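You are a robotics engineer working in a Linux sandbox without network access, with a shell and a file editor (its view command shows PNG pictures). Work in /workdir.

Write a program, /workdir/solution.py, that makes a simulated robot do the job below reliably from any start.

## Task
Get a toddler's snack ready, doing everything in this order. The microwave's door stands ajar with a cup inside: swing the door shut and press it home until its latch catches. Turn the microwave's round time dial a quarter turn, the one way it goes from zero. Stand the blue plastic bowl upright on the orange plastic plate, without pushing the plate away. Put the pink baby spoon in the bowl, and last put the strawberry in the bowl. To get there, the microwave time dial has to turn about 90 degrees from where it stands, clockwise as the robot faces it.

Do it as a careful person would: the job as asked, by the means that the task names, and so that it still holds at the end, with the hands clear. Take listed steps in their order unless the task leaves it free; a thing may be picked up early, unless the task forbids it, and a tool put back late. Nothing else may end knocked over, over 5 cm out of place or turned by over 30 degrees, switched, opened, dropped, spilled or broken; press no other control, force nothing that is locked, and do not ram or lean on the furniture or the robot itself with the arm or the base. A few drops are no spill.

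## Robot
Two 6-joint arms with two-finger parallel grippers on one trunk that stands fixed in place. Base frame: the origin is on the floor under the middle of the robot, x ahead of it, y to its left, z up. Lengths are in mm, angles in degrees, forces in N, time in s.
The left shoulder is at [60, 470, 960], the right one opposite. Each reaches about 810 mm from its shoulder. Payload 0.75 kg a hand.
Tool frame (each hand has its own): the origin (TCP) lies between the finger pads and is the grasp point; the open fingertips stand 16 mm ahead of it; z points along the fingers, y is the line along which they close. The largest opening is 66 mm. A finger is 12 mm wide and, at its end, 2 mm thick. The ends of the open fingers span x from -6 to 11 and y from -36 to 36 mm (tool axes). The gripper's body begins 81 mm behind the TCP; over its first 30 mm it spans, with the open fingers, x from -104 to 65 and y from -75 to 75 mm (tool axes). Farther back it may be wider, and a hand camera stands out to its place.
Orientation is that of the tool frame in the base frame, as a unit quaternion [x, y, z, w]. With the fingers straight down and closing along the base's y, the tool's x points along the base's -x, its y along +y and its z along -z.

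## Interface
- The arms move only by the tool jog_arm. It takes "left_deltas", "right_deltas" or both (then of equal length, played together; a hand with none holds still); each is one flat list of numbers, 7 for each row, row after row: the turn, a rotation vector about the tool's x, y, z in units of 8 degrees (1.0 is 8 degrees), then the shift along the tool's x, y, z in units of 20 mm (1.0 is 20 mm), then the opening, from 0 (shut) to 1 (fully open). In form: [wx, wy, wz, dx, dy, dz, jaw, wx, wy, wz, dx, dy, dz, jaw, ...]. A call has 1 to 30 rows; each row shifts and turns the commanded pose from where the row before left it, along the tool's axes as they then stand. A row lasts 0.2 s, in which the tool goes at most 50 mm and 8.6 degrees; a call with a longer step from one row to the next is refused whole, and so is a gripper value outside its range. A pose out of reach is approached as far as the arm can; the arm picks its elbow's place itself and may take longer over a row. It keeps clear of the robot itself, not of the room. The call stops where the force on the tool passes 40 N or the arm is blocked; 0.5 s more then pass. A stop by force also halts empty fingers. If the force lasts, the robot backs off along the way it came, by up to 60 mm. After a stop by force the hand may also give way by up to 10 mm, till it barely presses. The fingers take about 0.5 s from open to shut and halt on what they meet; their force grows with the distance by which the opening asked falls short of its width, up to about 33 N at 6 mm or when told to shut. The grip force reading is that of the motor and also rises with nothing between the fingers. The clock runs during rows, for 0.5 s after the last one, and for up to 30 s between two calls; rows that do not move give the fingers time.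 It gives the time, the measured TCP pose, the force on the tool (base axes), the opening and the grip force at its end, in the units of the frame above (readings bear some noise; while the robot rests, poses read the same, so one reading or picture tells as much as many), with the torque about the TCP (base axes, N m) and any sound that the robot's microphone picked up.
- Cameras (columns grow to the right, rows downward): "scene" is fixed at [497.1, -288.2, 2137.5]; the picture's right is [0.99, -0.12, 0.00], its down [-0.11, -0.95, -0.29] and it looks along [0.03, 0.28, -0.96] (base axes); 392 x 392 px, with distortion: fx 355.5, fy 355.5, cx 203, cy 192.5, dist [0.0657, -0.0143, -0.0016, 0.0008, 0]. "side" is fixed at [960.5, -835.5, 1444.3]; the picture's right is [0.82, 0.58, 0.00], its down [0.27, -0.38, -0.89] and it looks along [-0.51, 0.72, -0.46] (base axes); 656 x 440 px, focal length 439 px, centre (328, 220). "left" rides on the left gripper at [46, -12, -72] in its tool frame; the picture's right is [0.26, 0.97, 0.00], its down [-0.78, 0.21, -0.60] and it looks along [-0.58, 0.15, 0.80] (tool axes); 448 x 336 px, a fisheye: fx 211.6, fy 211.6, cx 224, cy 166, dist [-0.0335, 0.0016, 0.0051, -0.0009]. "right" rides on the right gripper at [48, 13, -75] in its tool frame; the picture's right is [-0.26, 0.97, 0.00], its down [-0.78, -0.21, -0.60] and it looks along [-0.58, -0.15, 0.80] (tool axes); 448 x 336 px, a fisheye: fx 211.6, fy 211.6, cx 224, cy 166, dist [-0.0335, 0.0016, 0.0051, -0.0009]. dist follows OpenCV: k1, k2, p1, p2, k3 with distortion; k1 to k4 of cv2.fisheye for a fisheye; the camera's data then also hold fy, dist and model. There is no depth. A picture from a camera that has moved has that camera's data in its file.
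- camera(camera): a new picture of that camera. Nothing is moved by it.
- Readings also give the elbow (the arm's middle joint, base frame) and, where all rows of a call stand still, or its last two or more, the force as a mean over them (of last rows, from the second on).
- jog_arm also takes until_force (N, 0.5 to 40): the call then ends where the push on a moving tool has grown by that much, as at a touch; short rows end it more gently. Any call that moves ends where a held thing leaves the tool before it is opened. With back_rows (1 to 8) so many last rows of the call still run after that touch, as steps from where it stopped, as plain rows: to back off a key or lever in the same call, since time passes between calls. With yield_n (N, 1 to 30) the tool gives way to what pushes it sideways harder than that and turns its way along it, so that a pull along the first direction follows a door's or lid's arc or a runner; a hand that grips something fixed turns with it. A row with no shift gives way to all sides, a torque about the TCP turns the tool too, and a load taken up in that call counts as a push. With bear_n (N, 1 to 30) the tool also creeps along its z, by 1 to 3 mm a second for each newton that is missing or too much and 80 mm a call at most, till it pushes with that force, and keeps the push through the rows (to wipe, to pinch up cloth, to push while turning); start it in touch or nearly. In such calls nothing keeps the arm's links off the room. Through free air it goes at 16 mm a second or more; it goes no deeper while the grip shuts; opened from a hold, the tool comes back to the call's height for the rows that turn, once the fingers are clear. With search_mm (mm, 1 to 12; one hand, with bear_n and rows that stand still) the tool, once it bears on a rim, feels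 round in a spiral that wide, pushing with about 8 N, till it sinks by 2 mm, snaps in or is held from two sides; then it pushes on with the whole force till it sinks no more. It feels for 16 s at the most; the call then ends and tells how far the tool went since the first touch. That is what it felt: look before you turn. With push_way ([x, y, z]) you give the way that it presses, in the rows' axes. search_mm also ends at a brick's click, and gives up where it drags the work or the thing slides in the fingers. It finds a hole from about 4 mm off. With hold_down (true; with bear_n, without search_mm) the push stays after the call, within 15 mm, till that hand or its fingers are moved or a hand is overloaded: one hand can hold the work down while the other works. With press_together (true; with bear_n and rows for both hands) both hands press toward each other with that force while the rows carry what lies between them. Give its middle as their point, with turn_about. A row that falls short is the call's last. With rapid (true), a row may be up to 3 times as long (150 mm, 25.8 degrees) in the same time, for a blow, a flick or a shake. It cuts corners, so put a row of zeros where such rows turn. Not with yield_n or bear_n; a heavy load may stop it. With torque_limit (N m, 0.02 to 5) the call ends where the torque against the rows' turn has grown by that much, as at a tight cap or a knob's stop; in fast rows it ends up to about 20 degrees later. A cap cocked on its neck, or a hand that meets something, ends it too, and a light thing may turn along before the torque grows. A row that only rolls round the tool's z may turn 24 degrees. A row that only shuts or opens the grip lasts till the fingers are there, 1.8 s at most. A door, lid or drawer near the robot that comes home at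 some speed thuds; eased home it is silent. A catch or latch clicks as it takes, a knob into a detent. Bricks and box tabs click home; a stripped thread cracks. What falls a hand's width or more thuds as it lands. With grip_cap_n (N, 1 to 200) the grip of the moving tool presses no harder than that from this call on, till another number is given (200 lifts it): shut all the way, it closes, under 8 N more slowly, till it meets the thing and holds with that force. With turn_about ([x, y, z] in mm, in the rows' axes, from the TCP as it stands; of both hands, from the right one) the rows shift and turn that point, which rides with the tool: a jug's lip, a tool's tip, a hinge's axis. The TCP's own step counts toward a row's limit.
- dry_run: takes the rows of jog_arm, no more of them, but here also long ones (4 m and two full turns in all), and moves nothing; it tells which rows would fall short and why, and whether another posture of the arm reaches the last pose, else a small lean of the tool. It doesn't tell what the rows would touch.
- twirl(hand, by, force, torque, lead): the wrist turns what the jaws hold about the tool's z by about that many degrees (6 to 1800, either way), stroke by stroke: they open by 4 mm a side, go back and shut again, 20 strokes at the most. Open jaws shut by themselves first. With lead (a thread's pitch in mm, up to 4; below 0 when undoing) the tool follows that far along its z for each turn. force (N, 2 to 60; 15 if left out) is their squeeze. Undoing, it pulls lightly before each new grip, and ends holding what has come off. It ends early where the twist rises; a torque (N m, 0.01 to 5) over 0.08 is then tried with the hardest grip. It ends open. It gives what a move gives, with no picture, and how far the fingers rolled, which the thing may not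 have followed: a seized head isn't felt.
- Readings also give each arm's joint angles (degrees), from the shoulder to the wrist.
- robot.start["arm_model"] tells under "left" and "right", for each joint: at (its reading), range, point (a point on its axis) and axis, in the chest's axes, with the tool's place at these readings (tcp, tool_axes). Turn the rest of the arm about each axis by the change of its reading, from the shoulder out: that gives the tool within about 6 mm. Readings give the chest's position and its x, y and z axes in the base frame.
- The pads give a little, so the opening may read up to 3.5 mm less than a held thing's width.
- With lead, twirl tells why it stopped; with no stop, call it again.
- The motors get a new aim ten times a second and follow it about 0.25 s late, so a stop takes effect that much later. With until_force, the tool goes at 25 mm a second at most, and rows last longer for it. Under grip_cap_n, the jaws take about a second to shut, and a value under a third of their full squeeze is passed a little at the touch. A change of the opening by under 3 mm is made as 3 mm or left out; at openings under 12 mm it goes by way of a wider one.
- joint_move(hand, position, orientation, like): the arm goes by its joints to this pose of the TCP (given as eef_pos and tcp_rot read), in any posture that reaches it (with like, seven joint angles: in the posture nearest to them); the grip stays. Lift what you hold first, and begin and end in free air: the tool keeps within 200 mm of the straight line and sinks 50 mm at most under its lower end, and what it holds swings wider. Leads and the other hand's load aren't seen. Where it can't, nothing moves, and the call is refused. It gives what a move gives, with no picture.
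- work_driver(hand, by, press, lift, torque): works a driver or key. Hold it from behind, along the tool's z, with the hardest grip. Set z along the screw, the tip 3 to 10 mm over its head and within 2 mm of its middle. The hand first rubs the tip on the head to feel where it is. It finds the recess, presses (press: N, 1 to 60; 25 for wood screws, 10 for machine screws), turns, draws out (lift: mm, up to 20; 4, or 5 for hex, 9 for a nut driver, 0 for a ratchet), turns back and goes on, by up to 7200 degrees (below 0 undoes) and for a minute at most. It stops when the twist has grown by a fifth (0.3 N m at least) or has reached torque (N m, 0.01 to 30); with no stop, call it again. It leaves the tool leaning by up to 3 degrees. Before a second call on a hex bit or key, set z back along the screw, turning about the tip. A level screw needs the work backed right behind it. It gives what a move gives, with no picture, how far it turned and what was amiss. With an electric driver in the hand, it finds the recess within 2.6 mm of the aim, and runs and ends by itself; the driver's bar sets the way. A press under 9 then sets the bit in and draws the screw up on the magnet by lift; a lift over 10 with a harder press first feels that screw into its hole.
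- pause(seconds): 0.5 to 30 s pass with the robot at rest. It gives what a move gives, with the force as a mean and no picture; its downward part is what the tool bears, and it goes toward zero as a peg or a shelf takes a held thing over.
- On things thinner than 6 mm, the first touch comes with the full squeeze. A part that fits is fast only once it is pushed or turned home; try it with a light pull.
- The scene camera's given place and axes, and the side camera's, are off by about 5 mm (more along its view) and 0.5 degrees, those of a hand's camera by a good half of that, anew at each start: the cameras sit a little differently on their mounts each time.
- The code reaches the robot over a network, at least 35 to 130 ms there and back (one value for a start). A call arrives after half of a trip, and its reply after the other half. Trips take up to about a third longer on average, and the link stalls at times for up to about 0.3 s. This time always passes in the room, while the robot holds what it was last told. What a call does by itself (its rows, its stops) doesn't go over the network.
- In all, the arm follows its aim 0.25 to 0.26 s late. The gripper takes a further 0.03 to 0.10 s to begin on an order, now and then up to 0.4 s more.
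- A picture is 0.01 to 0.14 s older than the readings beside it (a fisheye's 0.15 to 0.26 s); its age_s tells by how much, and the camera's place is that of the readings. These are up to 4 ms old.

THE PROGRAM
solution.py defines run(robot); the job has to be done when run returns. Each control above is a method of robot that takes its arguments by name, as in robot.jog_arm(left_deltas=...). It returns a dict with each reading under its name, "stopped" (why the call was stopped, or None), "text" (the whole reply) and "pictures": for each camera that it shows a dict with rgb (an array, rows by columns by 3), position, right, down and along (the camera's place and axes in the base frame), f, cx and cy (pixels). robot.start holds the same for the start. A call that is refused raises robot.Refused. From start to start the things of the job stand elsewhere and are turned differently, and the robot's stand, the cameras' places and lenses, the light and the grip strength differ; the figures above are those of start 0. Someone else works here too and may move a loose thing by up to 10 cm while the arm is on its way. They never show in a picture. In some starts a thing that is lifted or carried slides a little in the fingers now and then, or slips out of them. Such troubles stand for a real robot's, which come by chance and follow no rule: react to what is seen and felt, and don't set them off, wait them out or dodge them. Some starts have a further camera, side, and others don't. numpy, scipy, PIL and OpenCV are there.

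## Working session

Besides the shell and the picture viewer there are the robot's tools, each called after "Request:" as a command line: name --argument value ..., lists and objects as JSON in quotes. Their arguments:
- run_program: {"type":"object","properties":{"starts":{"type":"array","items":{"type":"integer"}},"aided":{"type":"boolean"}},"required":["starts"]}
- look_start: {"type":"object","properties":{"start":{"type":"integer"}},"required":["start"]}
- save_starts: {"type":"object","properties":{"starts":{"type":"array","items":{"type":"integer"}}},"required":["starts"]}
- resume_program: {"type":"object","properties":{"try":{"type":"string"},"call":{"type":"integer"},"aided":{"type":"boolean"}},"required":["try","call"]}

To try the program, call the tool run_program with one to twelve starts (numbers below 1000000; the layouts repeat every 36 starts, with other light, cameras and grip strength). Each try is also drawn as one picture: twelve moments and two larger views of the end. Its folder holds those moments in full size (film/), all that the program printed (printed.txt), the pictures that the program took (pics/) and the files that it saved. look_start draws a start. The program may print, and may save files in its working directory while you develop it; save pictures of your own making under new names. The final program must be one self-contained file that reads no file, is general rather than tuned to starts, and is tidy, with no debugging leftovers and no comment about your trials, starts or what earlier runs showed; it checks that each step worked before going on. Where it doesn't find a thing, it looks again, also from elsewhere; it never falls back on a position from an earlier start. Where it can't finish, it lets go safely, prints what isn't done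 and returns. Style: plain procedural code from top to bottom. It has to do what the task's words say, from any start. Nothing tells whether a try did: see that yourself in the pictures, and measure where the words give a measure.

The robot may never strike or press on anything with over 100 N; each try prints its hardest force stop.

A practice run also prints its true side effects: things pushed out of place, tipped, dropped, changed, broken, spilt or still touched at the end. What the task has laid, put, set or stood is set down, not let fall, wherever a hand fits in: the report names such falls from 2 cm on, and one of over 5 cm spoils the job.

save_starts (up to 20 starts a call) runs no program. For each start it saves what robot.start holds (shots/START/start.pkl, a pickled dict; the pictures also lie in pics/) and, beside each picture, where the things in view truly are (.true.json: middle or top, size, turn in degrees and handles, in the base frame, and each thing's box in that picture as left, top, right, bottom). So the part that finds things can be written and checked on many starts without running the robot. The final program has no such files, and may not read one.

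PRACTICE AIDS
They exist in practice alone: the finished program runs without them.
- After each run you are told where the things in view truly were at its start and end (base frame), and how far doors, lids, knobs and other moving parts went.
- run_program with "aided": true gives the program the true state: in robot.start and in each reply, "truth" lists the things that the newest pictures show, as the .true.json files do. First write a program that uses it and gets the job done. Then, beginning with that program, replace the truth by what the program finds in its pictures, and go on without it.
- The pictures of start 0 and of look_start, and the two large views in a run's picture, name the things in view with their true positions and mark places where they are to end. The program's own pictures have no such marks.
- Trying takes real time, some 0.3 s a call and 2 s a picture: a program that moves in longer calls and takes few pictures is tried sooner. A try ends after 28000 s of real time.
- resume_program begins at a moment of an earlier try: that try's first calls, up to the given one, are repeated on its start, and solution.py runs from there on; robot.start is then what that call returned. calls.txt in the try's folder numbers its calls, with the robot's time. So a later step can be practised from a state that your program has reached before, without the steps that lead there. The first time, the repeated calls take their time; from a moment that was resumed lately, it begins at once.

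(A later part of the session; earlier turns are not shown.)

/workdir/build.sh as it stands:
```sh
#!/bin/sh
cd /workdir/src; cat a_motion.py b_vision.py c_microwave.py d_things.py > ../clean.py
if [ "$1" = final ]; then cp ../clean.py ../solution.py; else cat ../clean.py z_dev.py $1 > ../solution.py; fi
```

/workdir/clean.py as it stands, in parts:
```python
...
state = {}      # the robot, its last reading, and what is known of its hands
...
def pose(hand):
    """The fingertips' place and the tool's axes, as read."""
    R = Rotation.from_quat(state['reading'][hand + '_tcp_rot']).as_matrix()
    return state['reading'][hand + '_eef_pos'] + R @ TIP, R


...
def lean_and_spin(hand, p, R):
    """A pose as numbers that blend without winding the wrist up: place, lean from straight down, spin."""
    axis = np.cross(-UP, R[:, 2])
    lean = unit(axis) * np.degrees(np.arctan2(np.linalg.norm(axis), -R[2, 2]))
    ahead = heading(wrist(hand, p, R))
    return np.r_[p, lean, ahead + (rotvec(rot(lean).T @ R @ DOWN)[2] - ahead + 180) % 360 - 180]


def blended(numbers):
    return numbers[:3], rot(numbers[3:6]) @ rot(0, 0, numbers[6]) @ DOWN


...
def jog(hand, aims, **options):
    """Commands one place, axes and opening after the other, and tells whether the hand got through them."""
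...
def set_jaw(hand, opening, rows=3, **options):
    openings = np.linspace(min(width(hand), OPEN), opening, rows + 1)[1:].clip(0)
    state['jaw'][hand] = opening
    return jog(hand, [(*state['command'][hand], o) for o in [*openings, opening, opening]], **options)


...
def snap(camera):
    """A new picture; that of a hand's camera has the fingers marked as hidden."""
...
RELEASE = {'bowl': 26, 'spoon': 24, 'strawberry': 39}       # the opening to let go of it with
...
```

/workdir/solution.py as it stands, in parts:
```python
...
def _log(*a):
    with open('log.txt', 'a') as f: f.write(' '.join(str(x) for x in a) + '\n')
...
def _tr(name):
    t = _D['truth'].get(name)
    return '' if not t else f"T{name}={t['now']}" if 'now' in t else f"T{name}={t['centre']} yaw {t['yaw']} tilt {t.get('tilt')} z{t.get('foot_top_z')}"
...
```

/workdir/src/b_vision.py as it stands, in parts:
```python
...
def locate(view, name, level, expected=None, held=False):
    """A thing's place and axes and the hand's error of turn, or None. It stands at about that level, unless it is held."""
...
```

Request:
run_program --starts '[7601,13579,18440,32446,54016,80010,108059,180135,280000,432071,720000,900003]'

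```text
start 7601: the program ran to its end; ended at 284 s after 198 calls; force stops 0; side effects: none; picture: runs/014_start7601/film.png
truly, at the start (base frame, mm): microwave door middle [617.0, 456.0, 1067.0], turned to 30.0 degrees (shut 0.0, open 88.0); microwave time dial middle [698.0, 200.0, 1033.0], turned to 0.0 degrees (shut 0.0, open 240.0); plastic bowl middle [549.0, -226.0, 938.0], turned 12.0 degrees; plastic plate middle [568.0, 9.0, 926.0], turned 30.0 degrees; baby spoon middle [682.0, -369.0, 919.0], turned 28.0 degrees; plastic bowl top [549.0, -226.0, 920.0], turned 12.0 degrees; strawberry middle [540.0, 180.0, 931.0], turned -90.0 degrees; corner cupboard middle door middle [497.0, 879.0, 1112.0], turned to 0.0 degrees (shut 0.0, open 100.0)
truly, at the end (base frame, mm): microwave door middle [717.0, 434.0, 1067.0], turned to 0.0 degrees (shut 0.0, open 88.0); microwave time dial middle [698.0, 200.0, 1033.0], turned to 89.3 degrees (shut 0.0, open 240.0); plastic bowl middle [552.0, -2.0, 944.0], turned 72.0 degrees; plastic plate middle [568.0, 9.0, 926.0], turned 30.0 degrees; baby spoon middle [580.0, 12.0, 958.0], turned 121.0 degrees; plastic bowl top [552.0, -2.0, 926.0], turned 72.0 degrees; strawberry middle [542.0, 27.0, 943.0], turned -140.0 degrees
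truly, parts that move: microwave door turns from 0 (shut) to 88 (open) degrees: 30 at the start, 0 to 30 on the way, 0 at the end; microwave time dial turns from 0 (shut) to 240 (open) degrees: 0 at the start, 0 to 89.3 on the way, 89.3 at the end; corner cupboard middle door turns from 0 (shut) to 100 (open) degrees: 0 at the start, 0 to 0 on the way, 0 at the end; microwave 3 minute key slides from 0 (shut) to 2 (open) mm: -0 at the start, -0 to -0 on the way, -0 at the end; microwave 6 minute key slides from 0 (shut) to 2 (open) mm: -0 at the start, -0 to -0 on the way, -0 at the end; microwave 2 minute key slides from 0 (shut) to 2 (open) mm: -0 at the start, -0 to -0 on the way, -0 at the end; microwave 5 minute key slides from 0 (shut) to 2 (open) mm: -0 at the start, -0 to -0 on the way, -0 at the end; microwave 1 minute key slides from 0 (shut) to 2 (open) mm: -0 at the start, -0 to -0 on the way, -0 at the end
The snack is ready.

start 13579: the program ran to its end; ended at 278 s after 196 calls; force stops 0; side effects: none; picture: runs/014_start13579/film.png
truly, at the start (base frame, mm): microwave door middle [618.0, 406.0, 1067.0], turned to 30.0 degrees (shut 0.0, open 88.0); microwave time dial middle [698.0, 149.0, 1033.0], turned to 0.0 degrees (shut 0.0, open 240.0); plastic bowl middle [504.0, -231.0, 938.0], turned 2.0 degrees; plastic plate middle [571.0, -32.0, 926.0], turned 57.0 degrees; baby spoon middle [680.0, -397.0, 919.0], turned 75.0 degrees; plastic bowl top [504.0, -231.0, 920.0], turned 2.0 degrees; strawberry middle [540.0, 130.0, 931.0], turned -90.0 degrees; corner cupboard middle door middle [497.0, 829.0, 1112.0], turned to 0.0 degrees (shut 0.0, open 100.0)
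truly, at the end (base frame, mm): microwave door middle [717.0, 384.0, 1067.0], turned to 0.0 degrees (shut 0.0, open 88.0); microwave time dial middle [698.0, 149.0, 1033.0], turned to 89.8 degrees (shut 0.0, open 240.0); plastic bowl middle [554.0, -42.0, 944.0], turned 20.0 degrees; plastic plate middle [571.0, -32.0, 926.0], turned 57.0 degrees; baby spoon middle [578.0, -24.0, 958.0], turned 133.0 degrees; plastic bowl top [554.0, -42.0, 926.0], turned 20.0 degrees; strawberry middle [532.0, -22.0, 943.0], turned -125.0 degrees; corner cupboard middle door middle [497.0, 829.0, 1112.0], turned to 0.0 degrees (shut 0.0, open 100.0)
truly, parts that move: microwave door turns from 0 (shut) to 88 (open) degrees: 30 at the start, 0 to 30 on the way, 0 at the end; microwave time dial turns from 0 (shut) to 240 (open) degrees: 0 at the start, 0 to 89.8 on the way, 89.8 at the end; corner cupboard middle door turns from 0 (shut) to 100 (open) degrees: 0 at the start, 0 to 0 on the way, 0 at the end; microwave 2 minute key slides from 0 (shut) to 2 (open) mm: -0 at the start, -0 to -0 on the way, -0 at the end; microwave 3 minute key slides from 0 (shut) to 2 (open) mm: -0 at the start, -0 to -0 on the way, -0 at the end; microwave 6 minute key slides from 0 (shut) to 2 (open) mm: -0 at the start, -0 to -0 on the way, -0 at the end; microwave start key slides from 0 (shut) to 2 (open) mm: -0 at the start, -0 to -0 on the way, -0 at the end; microwave 1 minute key slides from 0 (shut) to 2 (open) mm: -0 at the start, -0 to -0 on the way, -0 at the end
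The snack is ready.

start 18440: the program ran to its end; ended at 299 s after 216 calls; force stops 5, the hardest at 40 N; side effects: none; picture: runs/014_start18440/film.png
truly, at the start (base frame, mm): microwave door middle [617.0, 556.0, 1067.0], turned to 30.0 degrees (shut 0.0, open 88.0); microwave time dial middle [698.0, 300.0, 1033.0], turned to 0.0 degrees (shut 0.0, open 240.0); plastic bowl middle [538.0, -113.0, 938.0], turned -153.0 degrees; plastic plate middle [534.0, 68.0, 926.0], turned -179.0 degrees; baby spoon middle [635.0, -262.0, 919.0], turned 131.0 degrees; plastic bowl top [538.0, -113.0, 920.0], turned -153.0 degrees; strawberry middle [540.0, 280.0, 931.0], turned -90.0 degrees; corner cupboard middle door middle [497.0, 979.0, 1112.0], turned to 0.0 degrees (shut 0.0, open 100.0)
truly, at the end (base frame, mm): microwave door middle [717.0, 534.0, 1067.0], turned to 0.0 degrees (shut 0.0, open 88.0); microwave time dial middle [698.0, 300.0, 1033.0], turned to 88.8 degrees (shut 0.0, open 240.0); plastic bowl middle [520.0, 54.0, 944.0], turned -110.0 degrees; plastic plate middle [534.0, 68.0, 926.0], turned -179.0 degrees; baby spoon middle [543.0, 77.0, 958.0], turned 127.0 degrees; plastic bowl top [520.0, 54.0, 926.0], turned -110.0 degrees; strawberry middle [528.0, 25.0, 943.0], turned -158.0 degrees
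truly, parts that move: microwave door turns from 0 (shut) to 88 (open) degrees: 30 at the start, 0 to 30 on the way, 0 at the end; microwave time dial turns from 0 (shut) to 240 (open) degrees: 0 at the start, 0 to 88.8 on the way, 88.8 at the end; corner cupboard middle door turns from 0 (shut) to 100 (open) degrees: 0 at the start, 0 to 0 on the way, 0 at the end; microwave start key slides from 0 (shut) to 2 (open) mm: -0 at the start, -0 to -0 on the way, -0 at the end; microwave stop key slides from 0 (shut) to 2 (open) mm: -0 at the start, -0 to -0 on the way, -0 at the end; microwave 3 minute key slides from 0 (shut) to 2 (open) mm: -0 at the start, -0 to -0 on the way, -0 at the end; microwave 6 minute key slides from 0 (shut) to 2 (open) mm: -0 at the start, -0 to -0 on the way, -0 at the end; microwave 2 minute key slides from 0 (shut) to 2 (open) mm: -0 at the start, -0 to -0 on the way, -0 at the end
The snack is ready.

start 32446: the program ran to its end; ended at 250 s after 191 calls; force stops 0; side effects: none; picture: runs/014_start32446/film.png
truly, at the start (base frame, mm): microwave door middle [617.0, 456.0, 1067.0], turned to 30.0 degrees (shut 0.0, open 88.0); microwave time dial middle [698.0, 200.0, 1033.0], turned to 0.0 degrees (shut 0.0, open 240.0); plastic bowl middle [558.0, -230.0, 938.0], turned 105.0 degrees; plastic plate middle [555.0, 29.0, 926.0], turned -27.0 degrees; baby spoon middle [627.0, -362.0, 919.0], turned -118.0 degrees; plastic bowl top [558.0, -230.0, 920.0], turned 105.0 degrees; strawberry middle [540.0, 180.0, 931.0], turned -90.0 degrees; corner cupboard middle door middle [497.0, 879.0, 1112.0], turned to 0.0 degrees (shut 0.0, open 100.0)
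truly, at the end (base frame, mm): microwave door middle [717.0, 434.0, 1067.0], turned to 0.0 degrees (shut 0.0, open 88.0); microwave time dial middle [698.0, 200.0, 1033.0], turned to 95.2 degrees (shut 0.0, open 240.0); plastic bowl middle [554.0, 26.0, 944.0], turned 105.0 degrees; plastic plate middle [555.0, 29.0, 926.0], turned -27.0 degrees; baby spoon middle [531.0, 4.0, 958.0], turned -53.0 degrees; plastic bowl top [554.0, 26.0, 926.0], turned 105.0 degrees; strawberry middle [557.0, 51.0, 944.0], turned -136.0 degrees
truly, parts that move: microwave door turns from 0 (shut) to 88 (open) degrees: 30 at the start, 0 to 30 on the way, 0 at the end; microwave time dial turns from 0 (shut) to 240 (open) degrees: 0 at the start, 0 to 95.2 on the way, 95.2 at the end; corner cupboard middle door turns from 0 (shut) to 100 (open) degrees: 0 at the start, 0 to 0 on the way, 0 at the end; microwave 2 minute key slides from 0 (shut) to 2 (open) mm: -0 at the start, -0 to -0 on the way, -0 at the end; microwave 1 minute key slides from 0 (shut) to 2 (open) mm: -0 at the start, -0 to -0 on the way, -0 at the end; microwave start key slides from 0 (shut) to 2 (open) mm: -0 at the start, -0 to -0 on the way, -0 at the end; microwave stop key slides from 0 (shut) to 2 (open) mm: -0 at the start, -0 to -0 on the way, -0 at the end; microwave 3 minute key slides from 0 (shut) to 2 (open) mm: -0 at the start, -0 to -0 on the way, -0 at the end
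The snack is ready.

start 54016: the program ran to its end; ended at 286 s after 212 calls; force stops 7, the hardest at 40 N; side effects: none; picture: runs/014_start54016/film.png
truly, at the start (base frame, mm): microwave door middle [617.0, 456.0, 1067.0], turned to 30.0 degrees (shut 0.0, open 88.0); microwave time dial middle [698.0, 200.0, 1033.0], turned to 0.0 degrees (shut 0.0, open 240.0); plastic bowl middle [646.0, -278.0, 938.0], turned 23.0 degrees; plastic plate middle [551.0, 28.0, 926.0], turned -14.0 degrees; baby spoon middle [672.0, -397.0, 919.0], turned 83.0 degrees; plastic bowl top [646.0, -278.0, 920.0], turned 23.0 degrees; strawberry middle [540.0, 180.0, 931.0], turned -90.0 degrees; corner cupboard middle door middle [497.0, 879.0, 1112.0], turned to 0.0 degrees (shut 0.0, open 100.0)
truly, at the end (base frame, mm): microwave door middle [717.0, 434.0, 1067.0], turned to 0.0 degrees (shut 0.0, open 88.0); microwave time dial middle [698.0, 200.0, 1033.0], turned to 90.1 degrees (shut 0.0, open 240.0); plastic bowl middle [548.0, 21.0, 944.0], turned 45.0 degrees; plastic plate middle [552.0, 29.0, 926.0], turned -14.0 degrees; baby spoon middle [568.0, 47.0, 960.0], turned 150.0 degrees; plastic bowl top [548.0, 21.0, 926.0], turned 45.0 degrees; strawberry middle [546.0, -4.0, 944.0], turned -125.0 degrees
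truly, parts that move: microwave door turns from 0 (shut) to 88 (open) degrees: 30 at the start, 0 to 30 on the way, 0 at the end; microwave time dial turns from 0 (shut) to 240 (open) degrees: 0 at the start, 0 to 90.1 on the way, 90.1 at the end; corner cupboard middle door turns from 0 (shut) to 100 (open) degrees: 0 at the start, 0 to 0 on the way, 0 at the end; microwave 3 minute key slides from 0 (shut) to 2 (open) mm: -0 at the start, -0 to -0 on the way, -0 at the end; microwave 6 minute key slides from 0 (shut) to 2 (open) mm: -0 at the start, -0 to -0 on the way, -0 at the end; microwave 2 minute key slides from 0 (shut) to 2 (open) mm: -0 at the start, -0 to -0 on the way, -0 at the end; microwave 5 minute key slides from 0 (shut) to 2 (open) mm: -0 at the start, -0 to -0 on the way, -0 at the end; microwave 1 minute key slides from 0 (shut) to 2 (open) mm: -0 at the start, -0 to -0 on the way, -0 at the end
The snack is ready.

start 80010: the program ran to its end; ended at 246 s after 189 calls; force stops 1, the hardest at 40 N; side effects: none; picture: runs/014_start80010/film.png
truly, at the start (base frame, mm): microwave door middle [617.0, 456.0, 1067.0], turned to 30.0 degrees (shut 0.0, open 88.0); microwave time dial middle [698.0, 200.0, 1033.0], turned to 0.0 degrees (shut 0.0, open 240.0); plastic bowl middle [680.0, -220.0, 938.0], turned 26.0 degrees; plastic plate middle [562.0, 11.0, 926.0], turned -43.0 degrees; baby spoon middle [619.0, -451.0, 919.0], turned -52.0 degrees; plastic bowl top [680.0, -220.0, 920.0], turned 26.0 degrees; strawberry middle [540.0, 180.0, 931.0], turned -90.0 degrees; corner cupboard middle door middle [497.0, 879.0, 1112.0], turned to 0.0 degrees (shut 0.0, open 100.0)
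truly, at the end (base frame, mm): microwave door middle [717.0, 434.0, 1067.0], turned to 0.0 degrees (shut 0.0, open 88.0); microwave time dial middle [698.0, 200.0, 1033.0], turned to 90.5 degrees (shut 0.0, open 240.0); plastic bowl middle [563.0, 16.0, 944.0], turned 38.0 degrees; plastic plate middle [562.0, 11.0, 926.0], turned -43.0 degrees; baby spoon middle [542.0, -9.0, 958.0], turned -50.0 degrees; plastic bowl top [563.0, 16.0, 926.0], turned 38.0 degrees; strawberry middle [547.0, 26.0, 942.0], turned -97.0 degrees
truly, parts that move: microwave door turns from 0 (shut) to 88 (open) degrees: 30 at the start, 0 to 30 on the way, 0 at the end; microwave time dial turns from 0 (shut) to 240 (open) degrees: 0 at the start, 0 to 90.5 on the way, 90.5 at the end; corner cupboard middle door turns from 0 (shut) to 100 (open) degrees: 0 at the start, 0 to 0 on the way, 0 at the end; microwave 3 minute key slides from 0 (shut) to 2 (open) mm: -0 at the start, -0 to -0 on the way, -0 at the end; microwave 6 minute key slides from 0 (shut) to 2 (open) mm: -0 at the start, -0 to -0 on the way, -0 at the end; microwave 2 minute key slides from 0 (shut) to 2 (open) mm: -0 at the start, -0 to -0 on the way, -0 at the end; microwave 5 minute key slides from 0 (shut) to 2 (open) mm: -0 at the start, -0 to -0 on the way, -0 at the end; microwave 1 minute key slides from 0 (shut) to 2 (open) mm: -0 at the start, -0 to -0 on the way, -0 at the end
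The snack is ready.

start 108059: the program ran to its end; ended at 250 s after 188 calls; force stops 0; side effects: none; picture: runs/014_start108059/film.png
truly, at the start (base frame, mm): microwave door middle [617.0, 456.0, 1067.0], turned to 30.0 degrees (shut 0.0, open 88.0); microwave time dial middle [698.0, 200.0, 1033.0], turned to 0.0 degrees (shut 0.0, open 240.0); plastic bowl middle [560.0, -179.0, 938.0], turned -13.0 degrees; plastic plate middle [570.0, 40.0, 926.0], turned -7.0 degrees; baby spoon middle [667.0, -376.0, 919.0], turned -101.0 degrees; plastic bowl top [560.0, -179.0, 920.0], turned -13.0 degrees; strawberry middle [540.0, 180.0, 931.0], turned -90.0 degrees; corner cupboard middle door middle [497.0, 879.0, 1112.0], turned to 0.0 degrees (shut 0.0, open 100.0)
truly, at the end (base frame, mm): microwave door middle [717.0, 434.0, 1067.0], turned to 0.0 degrees (shut 0.0, open 88.0); microwave time dial middle [698.0, 200.0, 1033.0], turned to 89.2 degrees (shut 0.0, open 240.0); plastic bowl middle [565.0, 34.0, 944.0], turned -39.0 degrees; plastic plate middle [570.0, 40.0, 926.0], turned -7.0 degrees; baby spoon middle [541.0, 13.0, 959.0], turned -47.0 degrees; plastic bowl top [565.0, 34.0, 926.0], turned -39.0 degrees; strawberry middle [574.0, 59.0, 944.0], turned -80.0 degrees
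truly, parts that move: microwave door turns from 0 (shut) to 88 (open) degrees: 30 at the start, 0 to 30 on the way, 0 at the end; microwave time dial turns from 0 (shut) to 240 (open) degrees: 0 at the start, 0 to 89.2 on the way, 89.2 at the end; corner cupboard middle door turns from 0 (shut) to 100 (open) degrees: 0 at the start, 0 to 0 on the way, 0 at the end; microwave 3 minute key slides from 0 (shut) to 2 (open) mm: -0 at the start, -0 to -0 on the way, -0 at the end; microwave 6 minute key slides from 0 (shut) to 2 (open) mm: -0 at the start, -0 to -0 on the way, -0 at the end; microwave 2 minute key slides from 0 (shut) to 2 (open) mm: -0 at the start, -0 to -0 on the way, -0 at the end; microwave 5 minute key slides from 0 (shut) to 2 (open) mm: -0 at the start, -0 to -0 on the way, -0 at the end; microwave 1 minute key slides from 0 (shut) to 2 (open) mm: -0 at the start, -0 to -0 on the way, -0 at the end
The snack is ready.

start 180135: the program ran to its end; ended at 286 s after 218 calls; force stops 6, the hardest at 40 N; side effects: none; picture: runs/014_start180135/film.png
truly, at the start (base frame, mm): microwave door middle [617.0, 456.0, 1067.0], turned to 30.0 degrees (shut 0.0, open 88.0); microwave time dial middle [698.0, 200.0, 1033.0], turned to 0.0 degrees (shut 0.0, open 240.0); plastic bowl middle [675.0, -197.0, 938.0], turned -5.0 degrees; plastic plate middle [565.0, 27.0, 926.0], turned 23.0 degrees; baby spoon middle [606.0, -385.0, 919.0], turned 85.0 degrees; plastic bowl top [675.0, -197.0, 920.0], turned -5.0 degrees; strawberry middle [540.0, 180.0, 931.0], turned -90.0 degrees; corner cupboard middle door middle [497.0, 879.0, 1112.0], turned to 0.0 degrees (shut 0.0, open 100.0)
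truly, at the end (base frame, mm): microwave door middle [717.0, 434.0, 1067.0], turned to 0.0 degrees (shut 0.0, open 88.0); microwave time dial middle [698.0, 200.0, 1033.0], turned to 89.5 degrees (shut 0.0, open 240.0); plastic bowl middle [551.0, 22.0, 944.0], turned 28.0 degrees; plastic plate middle [565.0, 27.0, 926.0], turned 23.0 degrees; baby spoon middle [568.0, 52.0, 960.0], turned 158.0 degrees; plastic bowl top [551.0, 22.0, 926.0], turned 28.0 degrees; strawberry middle [533.0, 5.0, 944.0], turned -83.0 degrees
truly, parts that move: microwave door turns from 0 (shut) to 88 (open) degrees: 30 at the start, 0 to 30 on the way, 0 at the end; microwave time dial turns from 0 (shut) to 240 (open) degrees: 0 at the start, 0 to 89.5 on the way, 89.5 at the end; corner cupboard middle door turns from 0 (shut) to 100 (open) degrees: 0 at the start, 0 to 0 on the way, 0 at the end; microwave 3 minute key slides from 0 (shut) to 2 (open) mm: -0 at the start, -0 to -0 on the way, -0 at the end; microwave 6 minute key slides from 0 (shut) to 2 (open) mm: -0 at the start, -0 to -0 on the way, -0 at the end; microwave 2 minute key slides from 0 (shut) to 2 (open) mm: -0 at the start, -0 to -0 on the way, -0 at the end; microwave 5 minute key slides from 0 (shut) to 2 (open) mm: -0 at the start, -0 to -0 on the way, -0 at the end; microwave 1 minute key slides from 0 (shut) to 2 (open) mm: -0 at the start, -0 to -0 on the way, -0 at the end
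The snack is ready.

start 280000: the program ran to its end; ended at 260 s after 202 calls; force stops 0; side effects: none; picture: runs/014_start280000/film.png
truly, at the start (base frame, mm): microwave door middle [617.0, 456.0, 1067.0], turned to 30.0 degrees (shut 0.0, open 88.0); microwave time dial middle [698.0, 200.0, 1033.0], turned to 0.0 degrees (shut 0.0, open 240.0); plastic bowl middle [598.0, -178.0, 938.0], turned 159.0 degrees; plastic plate middle [558.0, 11.0, 926.0], turned -175.0 degrees; baby spoon middle [553.0, -351.0, 919.0], turned 34.0 degrees; plastic bowl top [598.0, -178.0, 920.0], turned 159.0 degrees; strawberry middle [540.0, 180.0, 931.0], turned -90.0 degrees; corner cupboard middle door middle [497.0, 879.0, 1112.0], turned to 0.0 degrees (shut 0.0, open 100.0)
truly, at the end (base frame, mm): microwave door middle [717.0, 434.0, 1067.0], turned to 0.0 degrees (shut 0.0, open 88.0); microwave time dial middle [698.0, 200.0, 1033.0], turned to 90.1 degrees (shut 0.0, open 240.0); plastic bowl middle [550.0, 18.0, 944.0], turned -167.0 degrees; plastic plate middle [558.0, 11.0, 926.0], turned -175.0 degrees; baby spoon middle [571.0, 39.0, 958.0], turned 124.0 degrees; plastic bowl top [550.0, 18.0, 926.0], turned -167.0 degrees; strawberry middle [519.0, 15.0, 944.0], turned -73.0 degrees
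truly, parts that move: microwave door turns from 0 (shut) to 88 (open) degrees: 30 at the start, 0 to 30 on the way, 0 at the end; microwave time dial turns from 0 (shut) to 240 (open) degrees: 0 at the start, 0 to 90.1 on the way, 90.1 at the end; corner cupboard middle door turns from 0 (shut) to 100 (open) degrees: 0 at the start, 0 to 0 on the way, 0 at the end; microwave 3 minute key slides from 0 (shut) to 2 (open) mm: -0 at the start, -0 to -0 on the way, -0 at the end; microwave 6 minute key slides from 0 (shut) to 2 (open) mm: -0 at the start, -0 to -0 on the way, -0 at the end; microwave 2 minute key slides from 0 (shut) to 2 (open) mm: -0 at the start, -0 to -0 on the way, -0 at the end; microwave 5 minute key slides from 0 (shut) to 2 (open) mm: -0 at the start, -0 to -0 on the way, -0 at the end; microwave 1 minute key slides from 0 (shut) to 2 (open) mm: -0 at the start, -0 to -0 on the way, -0 at the end
The snack is ready.

start 432071: the program ran to its end; ended at 260 s after 194 calls; force stops 0; side effects: none; picture: runs/014_start432071/film.png
truly, at the start (base frame, mm): microwave door middle [617.0, 456.0, 1067.0], turned to 30.0 degrees (shut 0.0, open 88.0); microwave time dial middle [698.0, 200.0, 1033.0], turned to 0.0 degrees (shut 0.0, open 240.0); plastic bowl middle [594.0, -190.0, 938.0], turned 161.0 degrees; plastic plate middle [534.0, 40.0, 926.0], turned -167.0 degrees; baby spoon middle [575.0, -348.0, 919.0], turned -59.0 degrees; plastic bowl top [594.0, -190.0, 920.0], turned 161.0 degrees; strawberry middle [540.0, 180.0, 931.0], turned -90.0 degrees; corner cupboard middle door middle [497.0, 879.0, 1112.0], turned to 0.0 degrees (shut 0.0, open 100.0)
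truly, at the end (base frame, mm): microwave door middle [717.0, 434.0, 1067.0], turned to 0.0 degrees (shut 0.0, open 88.0); microwave time dial middle [698.0, 200.0, 1033.0], turned to 90.8 degrees (shut 0.0, open 240.0); plastic bowl middle [534.0, 37.0, 944.0], turned -167.0 degrees; plastic plate middle [534.0, 40.0, 926.0], turned -167.0 degrees; baby spoon middle [519.0, 12.0, 958.0], turned -47.0 degrees; plastic bowl top [534.0, 37.0, 926.0], turned -167.0 degrees; strawberry middle [516.0, 46.0, 940.0], turned -92.0 degrees
truly, parts that move: microwave door turns from 0 (shut) to 88 (open) degrees: 30 at the start, 0 to 30 on the way, 0 at the end; microwave time dial turns from 0 (shut) to 240 (open) degrees: 0 at the start, 0 to 90.8 on the way, 90.8 at the end; corner cupboard middle door turns from 0 (shut) to 100 (open) degrees: 0 at the start, 0 to 0 on the way, 0 at the end; microwave 3 minute key slides from 0 (shut) to 2 (open) mm: -0 at the start, -0 to -0 on the way, -0 at the end; microwave 2 minute key slides from 0 (shut) to 2 (open) mm: -0 at the start, -0 to -0 on the way, -0 at the end; microwave 6 minute key slides from 0 (shut) to 2 (open) mm: -0 at the start, -0 to -0 on the way, -0 at the end; microwave 5 minute key slides from 0 (shut) to 2 (open) mm: -0 at the start, -0 to -0 on the way, -0 at the end; microwave 1 minute key slides from 0 (shut) to 2 (open) mm: -0 at the start, -0 to -0 on the way, -0 at the end
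The snack is ready.

start 720000: the program ran to its end; ended at 442 s after 345 calls; force stops 0; side effects: none; picture: runs/014_start720000/film.png
truly, at the start (base frame, mm): microwave door middle [667.0, 506.0, 1067.0], turned to 30.0 degrees (shut 0.0, open 88.0); microwave time dial middle [748.0, 250.0, 1033.0], turned to 0.0 degrees (shut 0.0, open 240.0); plastic bowl middle [732.0, -220.0, 938.0], turned 7.0 degrees; plastic plate middle [623.0, 79.0, 926.0], turned -69.0 degrees; baby spoon middle [662.0, -410.0, 919.0], turned 64.0 degrees; plastic bowl top [732.0, -220.0, 920.0], turned 7.0 degrees; strawberry middle [590.0, 230.0, 931.0], turned -90.0 degrees; corner cupboard middle door middle [547.0, 929.0, 1112.0], turned to 0.0 degrees (shut 0.0, open 100.0)
truly, at the end (base frame, mm): microwave door middle [767.0, 484.0, 1067.0], turned to 0.0 degrees (shut 0.0, open 88.0); microwave time dial middle [748.0, 250.0, 1033.0], turned to 91.7 degrees (shut 0.0, open 240.0); plastic bowl middle [621.0, 85.0, 944.0], turned 6.0 degrees; plastic plate middle [623.0, 79.0, 926.0], turned -69.0 degrees; baby spoon middle [595.0, 102.0, 958.0], turned -124.0 degrees; plastic bowl top [621.0, 85.0, 926.0], turned 6.0 degrees; strawberry middle [650.0, 69.0, 946.0], turned -107.0 degrees
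truly, parts that move: microwave door turns from 0 (shut) to 88 (open) degrees: 30 at the start, 0 to 30 on the way, 0 at the end; microwave time dial turns from 0 (shut) to 240 (open) degrees: 0 at the start, 0 to 91.7 on the way, 91.7 at the end; corner cupboard middle door turns from 0 (shut) to 100 (open) degrees: 0 at the start, 0 to 0 on the way, 0 at the end; microwave 3 minute key slides from 0 (shut) to 2 (open) mm: -0 at the start, -0 to -0 on the way, -0 at the end; microwave 6 minute key slides from 0 (shut) to 2 (open) mm: -0 at the start, -0 to -0 on the way, -0 at the end; microwave 2 minute key slides from 0 (shut) to 2 (open) mm: -0 at the start, -0 to -0 on the way, -0 at the end; microwave 5 minute key slides from 0 (shut) to 2 (open) mm: -0 at the start, -0 to -0 on the way, -0 at the end; microwave 4 minute key slides from 0 (shut) to 2 (open) mm: -0 at the start, -0 to -0 on the way, -0 at the end
The snack is ready.

start 900003: the program ran to its end; ended at 266 s after 197 calls; force stops 0; side effects: none; picture: runs/014_start900003/film.png
truly, at the start (base frame, mm): microwave door middle [617.0, 456.0, 1067.0], turned to 30.0 degrees (shut 0.0, open 88.0); microwave time dial middle [698.0, 200.0, 1033.0], turned to 0.0 degrees (shut 0.0, open 240.0); plastic bowl middle [546.0, -168.0, 938.0], turned 17.0 degrees; plastic plate middle [558.0, 19.0, 926.0], turned 89.0 degrees; baby spoon middle [703.0, -392.0, 919.0], turned -38.0 degrees; plastic bowl top [546.0, -168.0, 920.0], turned 17.0 degrees; strawberry middle [540.0, 180.0, 931.0], turned -90.0 degrees; corner cupboard middle door middle [497.0, 879.0, 1112.0], turned to 0.0 degrees (shut 0.0, open 100.0)
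truly, at the end (base frame, mm): microwave door middle [717.0, 434.0, 1067.0], turned to 0.0 degrees (shut 0.0, open 88.0); microwave time dial middle [698.0, 200.0, 1033.0], turned to 90.6 degrees (shut 0.0, open 240.0); plastic bowl middle [550.0, 15.0, 944.0], turned 16.0 degrees; plastic plate middle [558.0, 19.0, 926.0], turned 89.0 degrees; baby spoon middle [526.0, -6.0, 959.0], turned -46.0 degrees; plastic bowl top [550.0, 15.0, 926.0], turned 16.0 degrees; strawberry middle [574.0, 23.0, 944.0], turned -77.0 degrees
truly, parts that move: microwave door turns from 0 (shut) to 88 (open) degrees: 30 at the start, 0 to 30 on the way, 0 at the end; microwave time dial turns from 0 (shut) to 240 (open) degrees: 0 at the start, 0 to 90.6 on the way, 90.6 at the end; corner cupboard middle door turns from 0 (shut) to 100 (open) degrees: 0 at the start, 0 to 0 on the way, 0 at the end; microwave 3 minute key slides from 0 (shut) to 2 (open) mm: -0 at the start, -0 to -0 on the way, -0 at the end; microwave 2 minute key slides from 0 (shut) to 2 (open) mm: -0 at the start, -0 to -0 on the way, -0 at the end; microwave 6 minute key slides from 0 (shut) to 2 (open) mm: -0 at the start, -0 to -0 on the way, -0 at the end; microwave 5 minute key slides from 0 (shut) to 2 (open) mm: -0 at the start, -0 to -0 on the way, -0 at the end; microwave 1 minute key slides from 0 (shut) to 2 (open) mm: -0 at the start, -0 to -0 on the way, -0 at the end
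The snack is ready.
```

```bash
cd /workdir; for d in runs/014*; do echo $d $(grep "^# pick" $d/log.txt | awk '{print $3 $4}' | tr -d "[]'" | sed 's/True/+/; s/False/-/; s/strawberry/berry/') dial $(grep "^   dial" $d/log.txt | awk '{print $2}') door $(grep "^   door" $d/log.txt | awk '{print $2}') none $(grep -c "locate.* None" $d/log.txt) stops $(grep "!!.*stopped" $d/log.txt | awk '{print $2}'); done; grep -H "left the tool\|thud" runs/014*/log.txt | cut -c1-170; grep -H "locate.* None" runs/014*/log.txt | cut -c1-150
```

```text
runs/014_start108059 bowl+ spoon+ berry+ dial 0 87 door -0.5 none 0 stops
runs/014_start13579 bowl+ spoon+ berry+ dial 0 88 door -0.5 none 0 stops
runs/014_start180135 bowl+ spoon+ berry+ dial 0 88 door 2.1 -0.6 none 0 stops 17 31 34 36 37 38
runs/014_start18440 bowl+ spoon+ berry+ dial -1 87 door 2.3 -0.4 none 0 stops 17 33 37 38 39
runs/014_start280000 bowl+ spoon+ berry+ dial 1 90 door -0.5 none 0 stops
runs/014_start32446 bowl+ spoon+ berry+ dial 0 93 door -0.5 none 0 stops
runs/014_start432071 bowl+ spoon+ berry+ dial 0 89 door -0.5 none 0 stops
runs/014_start54016 bowl+ spoon+ berry+ dial 0 88 door 2.1 -0.4 none 0 stops 15 29 31 33 34 35 36
runs/014_start720000 bowl+ bowl+ spoon+ spoon+ spoon+ berry+ dial 1 91 door -0.4 none 1 stops
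runs/014_start7601 bowl+ spoon+ berry+ dial -1 88 door -0.4 none 0 stops
runs/014_start80010 bowl+ spoon+ berry+ dial 0 90 door -0.5 none 2 stops 16
runs/014_start900003 bowl+ spoon+ berry+ dial 1 89 door -0.5 none 0 stops
runs/014_start720000/log.txt:   locate 233 spoon hand held None  0.1
runs/014_start80010/log.txt:   locate 125 spoon hand held None  0.0
runs/014_start80010/log.txt:   locate 128 spoon hand held None  0.0
```

View /workdir/runs/014_start18440/film.png

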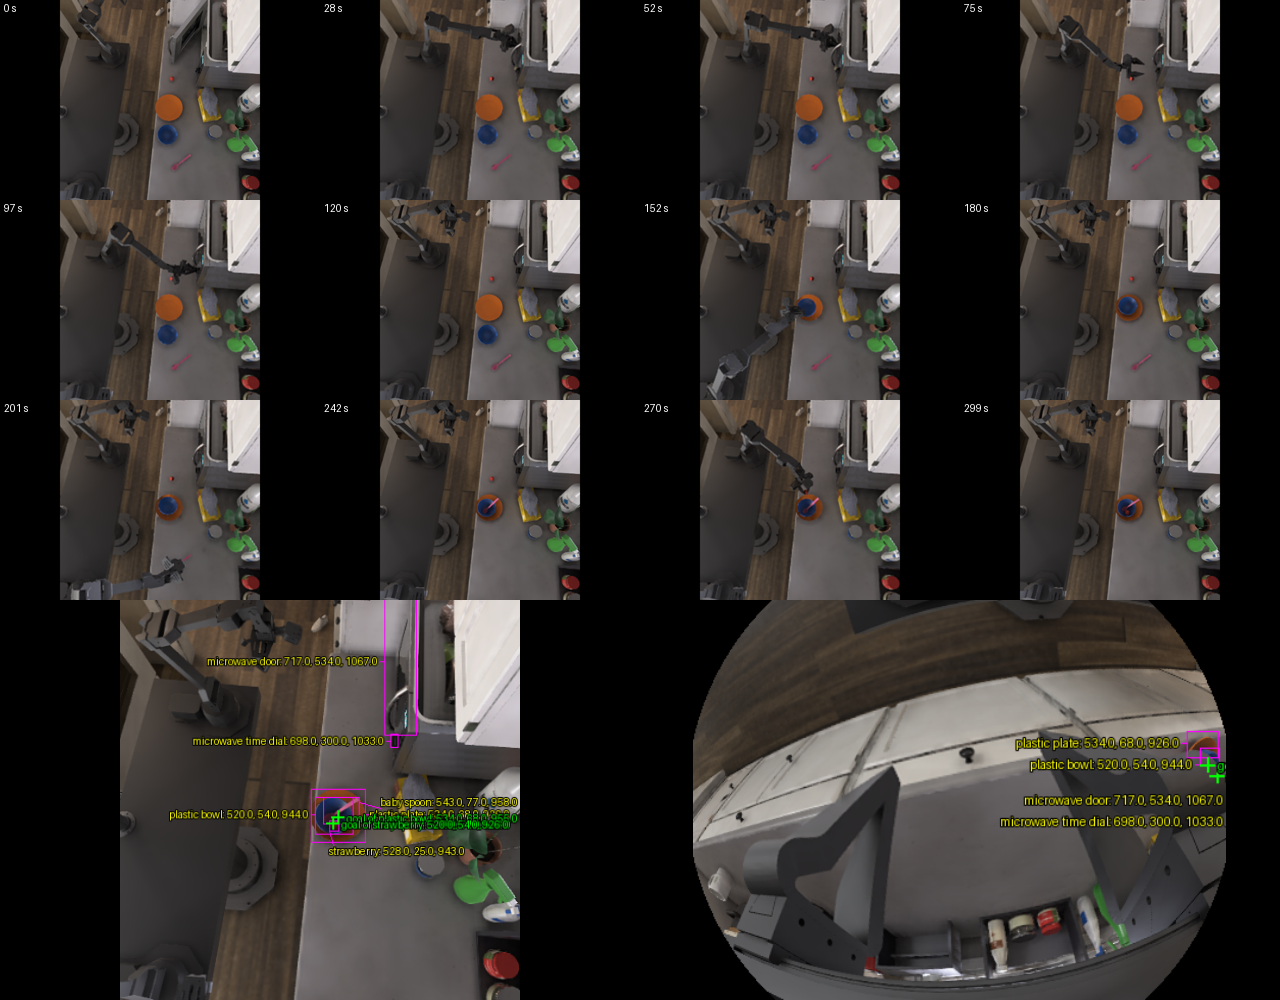

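```bash
cd /workdir; cp clean.py good_014.py; cat > src/y_drop.py <<'E'


# ---- development only: lets each thing fall once, part way through its first carry
_drop = dict(done=set())
_carry0 = carry
def carry(hand, name, hold, p, R):
    if name in _drop['done']: return _carry0(hand, name, hold, p, R)
    if 'rng' not in _drop: _drop['rng'] = np.random.default_rng(int(state['robot'].start['pictures']['scene']['rgb'].sum()))
    _drop['done'].add(name)
    frac = _drop['rng'].choice([.1, .4, .6, .75, .9, 1.])
    a, b = lean_and_spin(hand, *pose(hand)), lean_and_spin(hand, p, R)
    _carry0(hand, name, hold, *blended(a + (b - a) * frac))
    _log('# DROP', name, frac, pose(hand)[0], _tr(name))
    jog(hand, [(*state['command'][hand], RELEASE[name])] * 5)
    set_jaw(hand, RELEASE[name])
    snap('scene'); _log('# DROPPED', _tr(name), _tr('plate'))
    return False
E
./build.sh y_drop.py; tail -5 solution.py
```

```text
    _log('# DROP', name, frac, pose(hand)[0], _tr(name))
    jog(hand, [(*state['command'][hand], RELEASE[name])] * 5)
    set_jaw(hand, RELEASE[name])
    snap('scene'); _log('# DROPPED', _tr(name), _tr('plate'))
    return False
```

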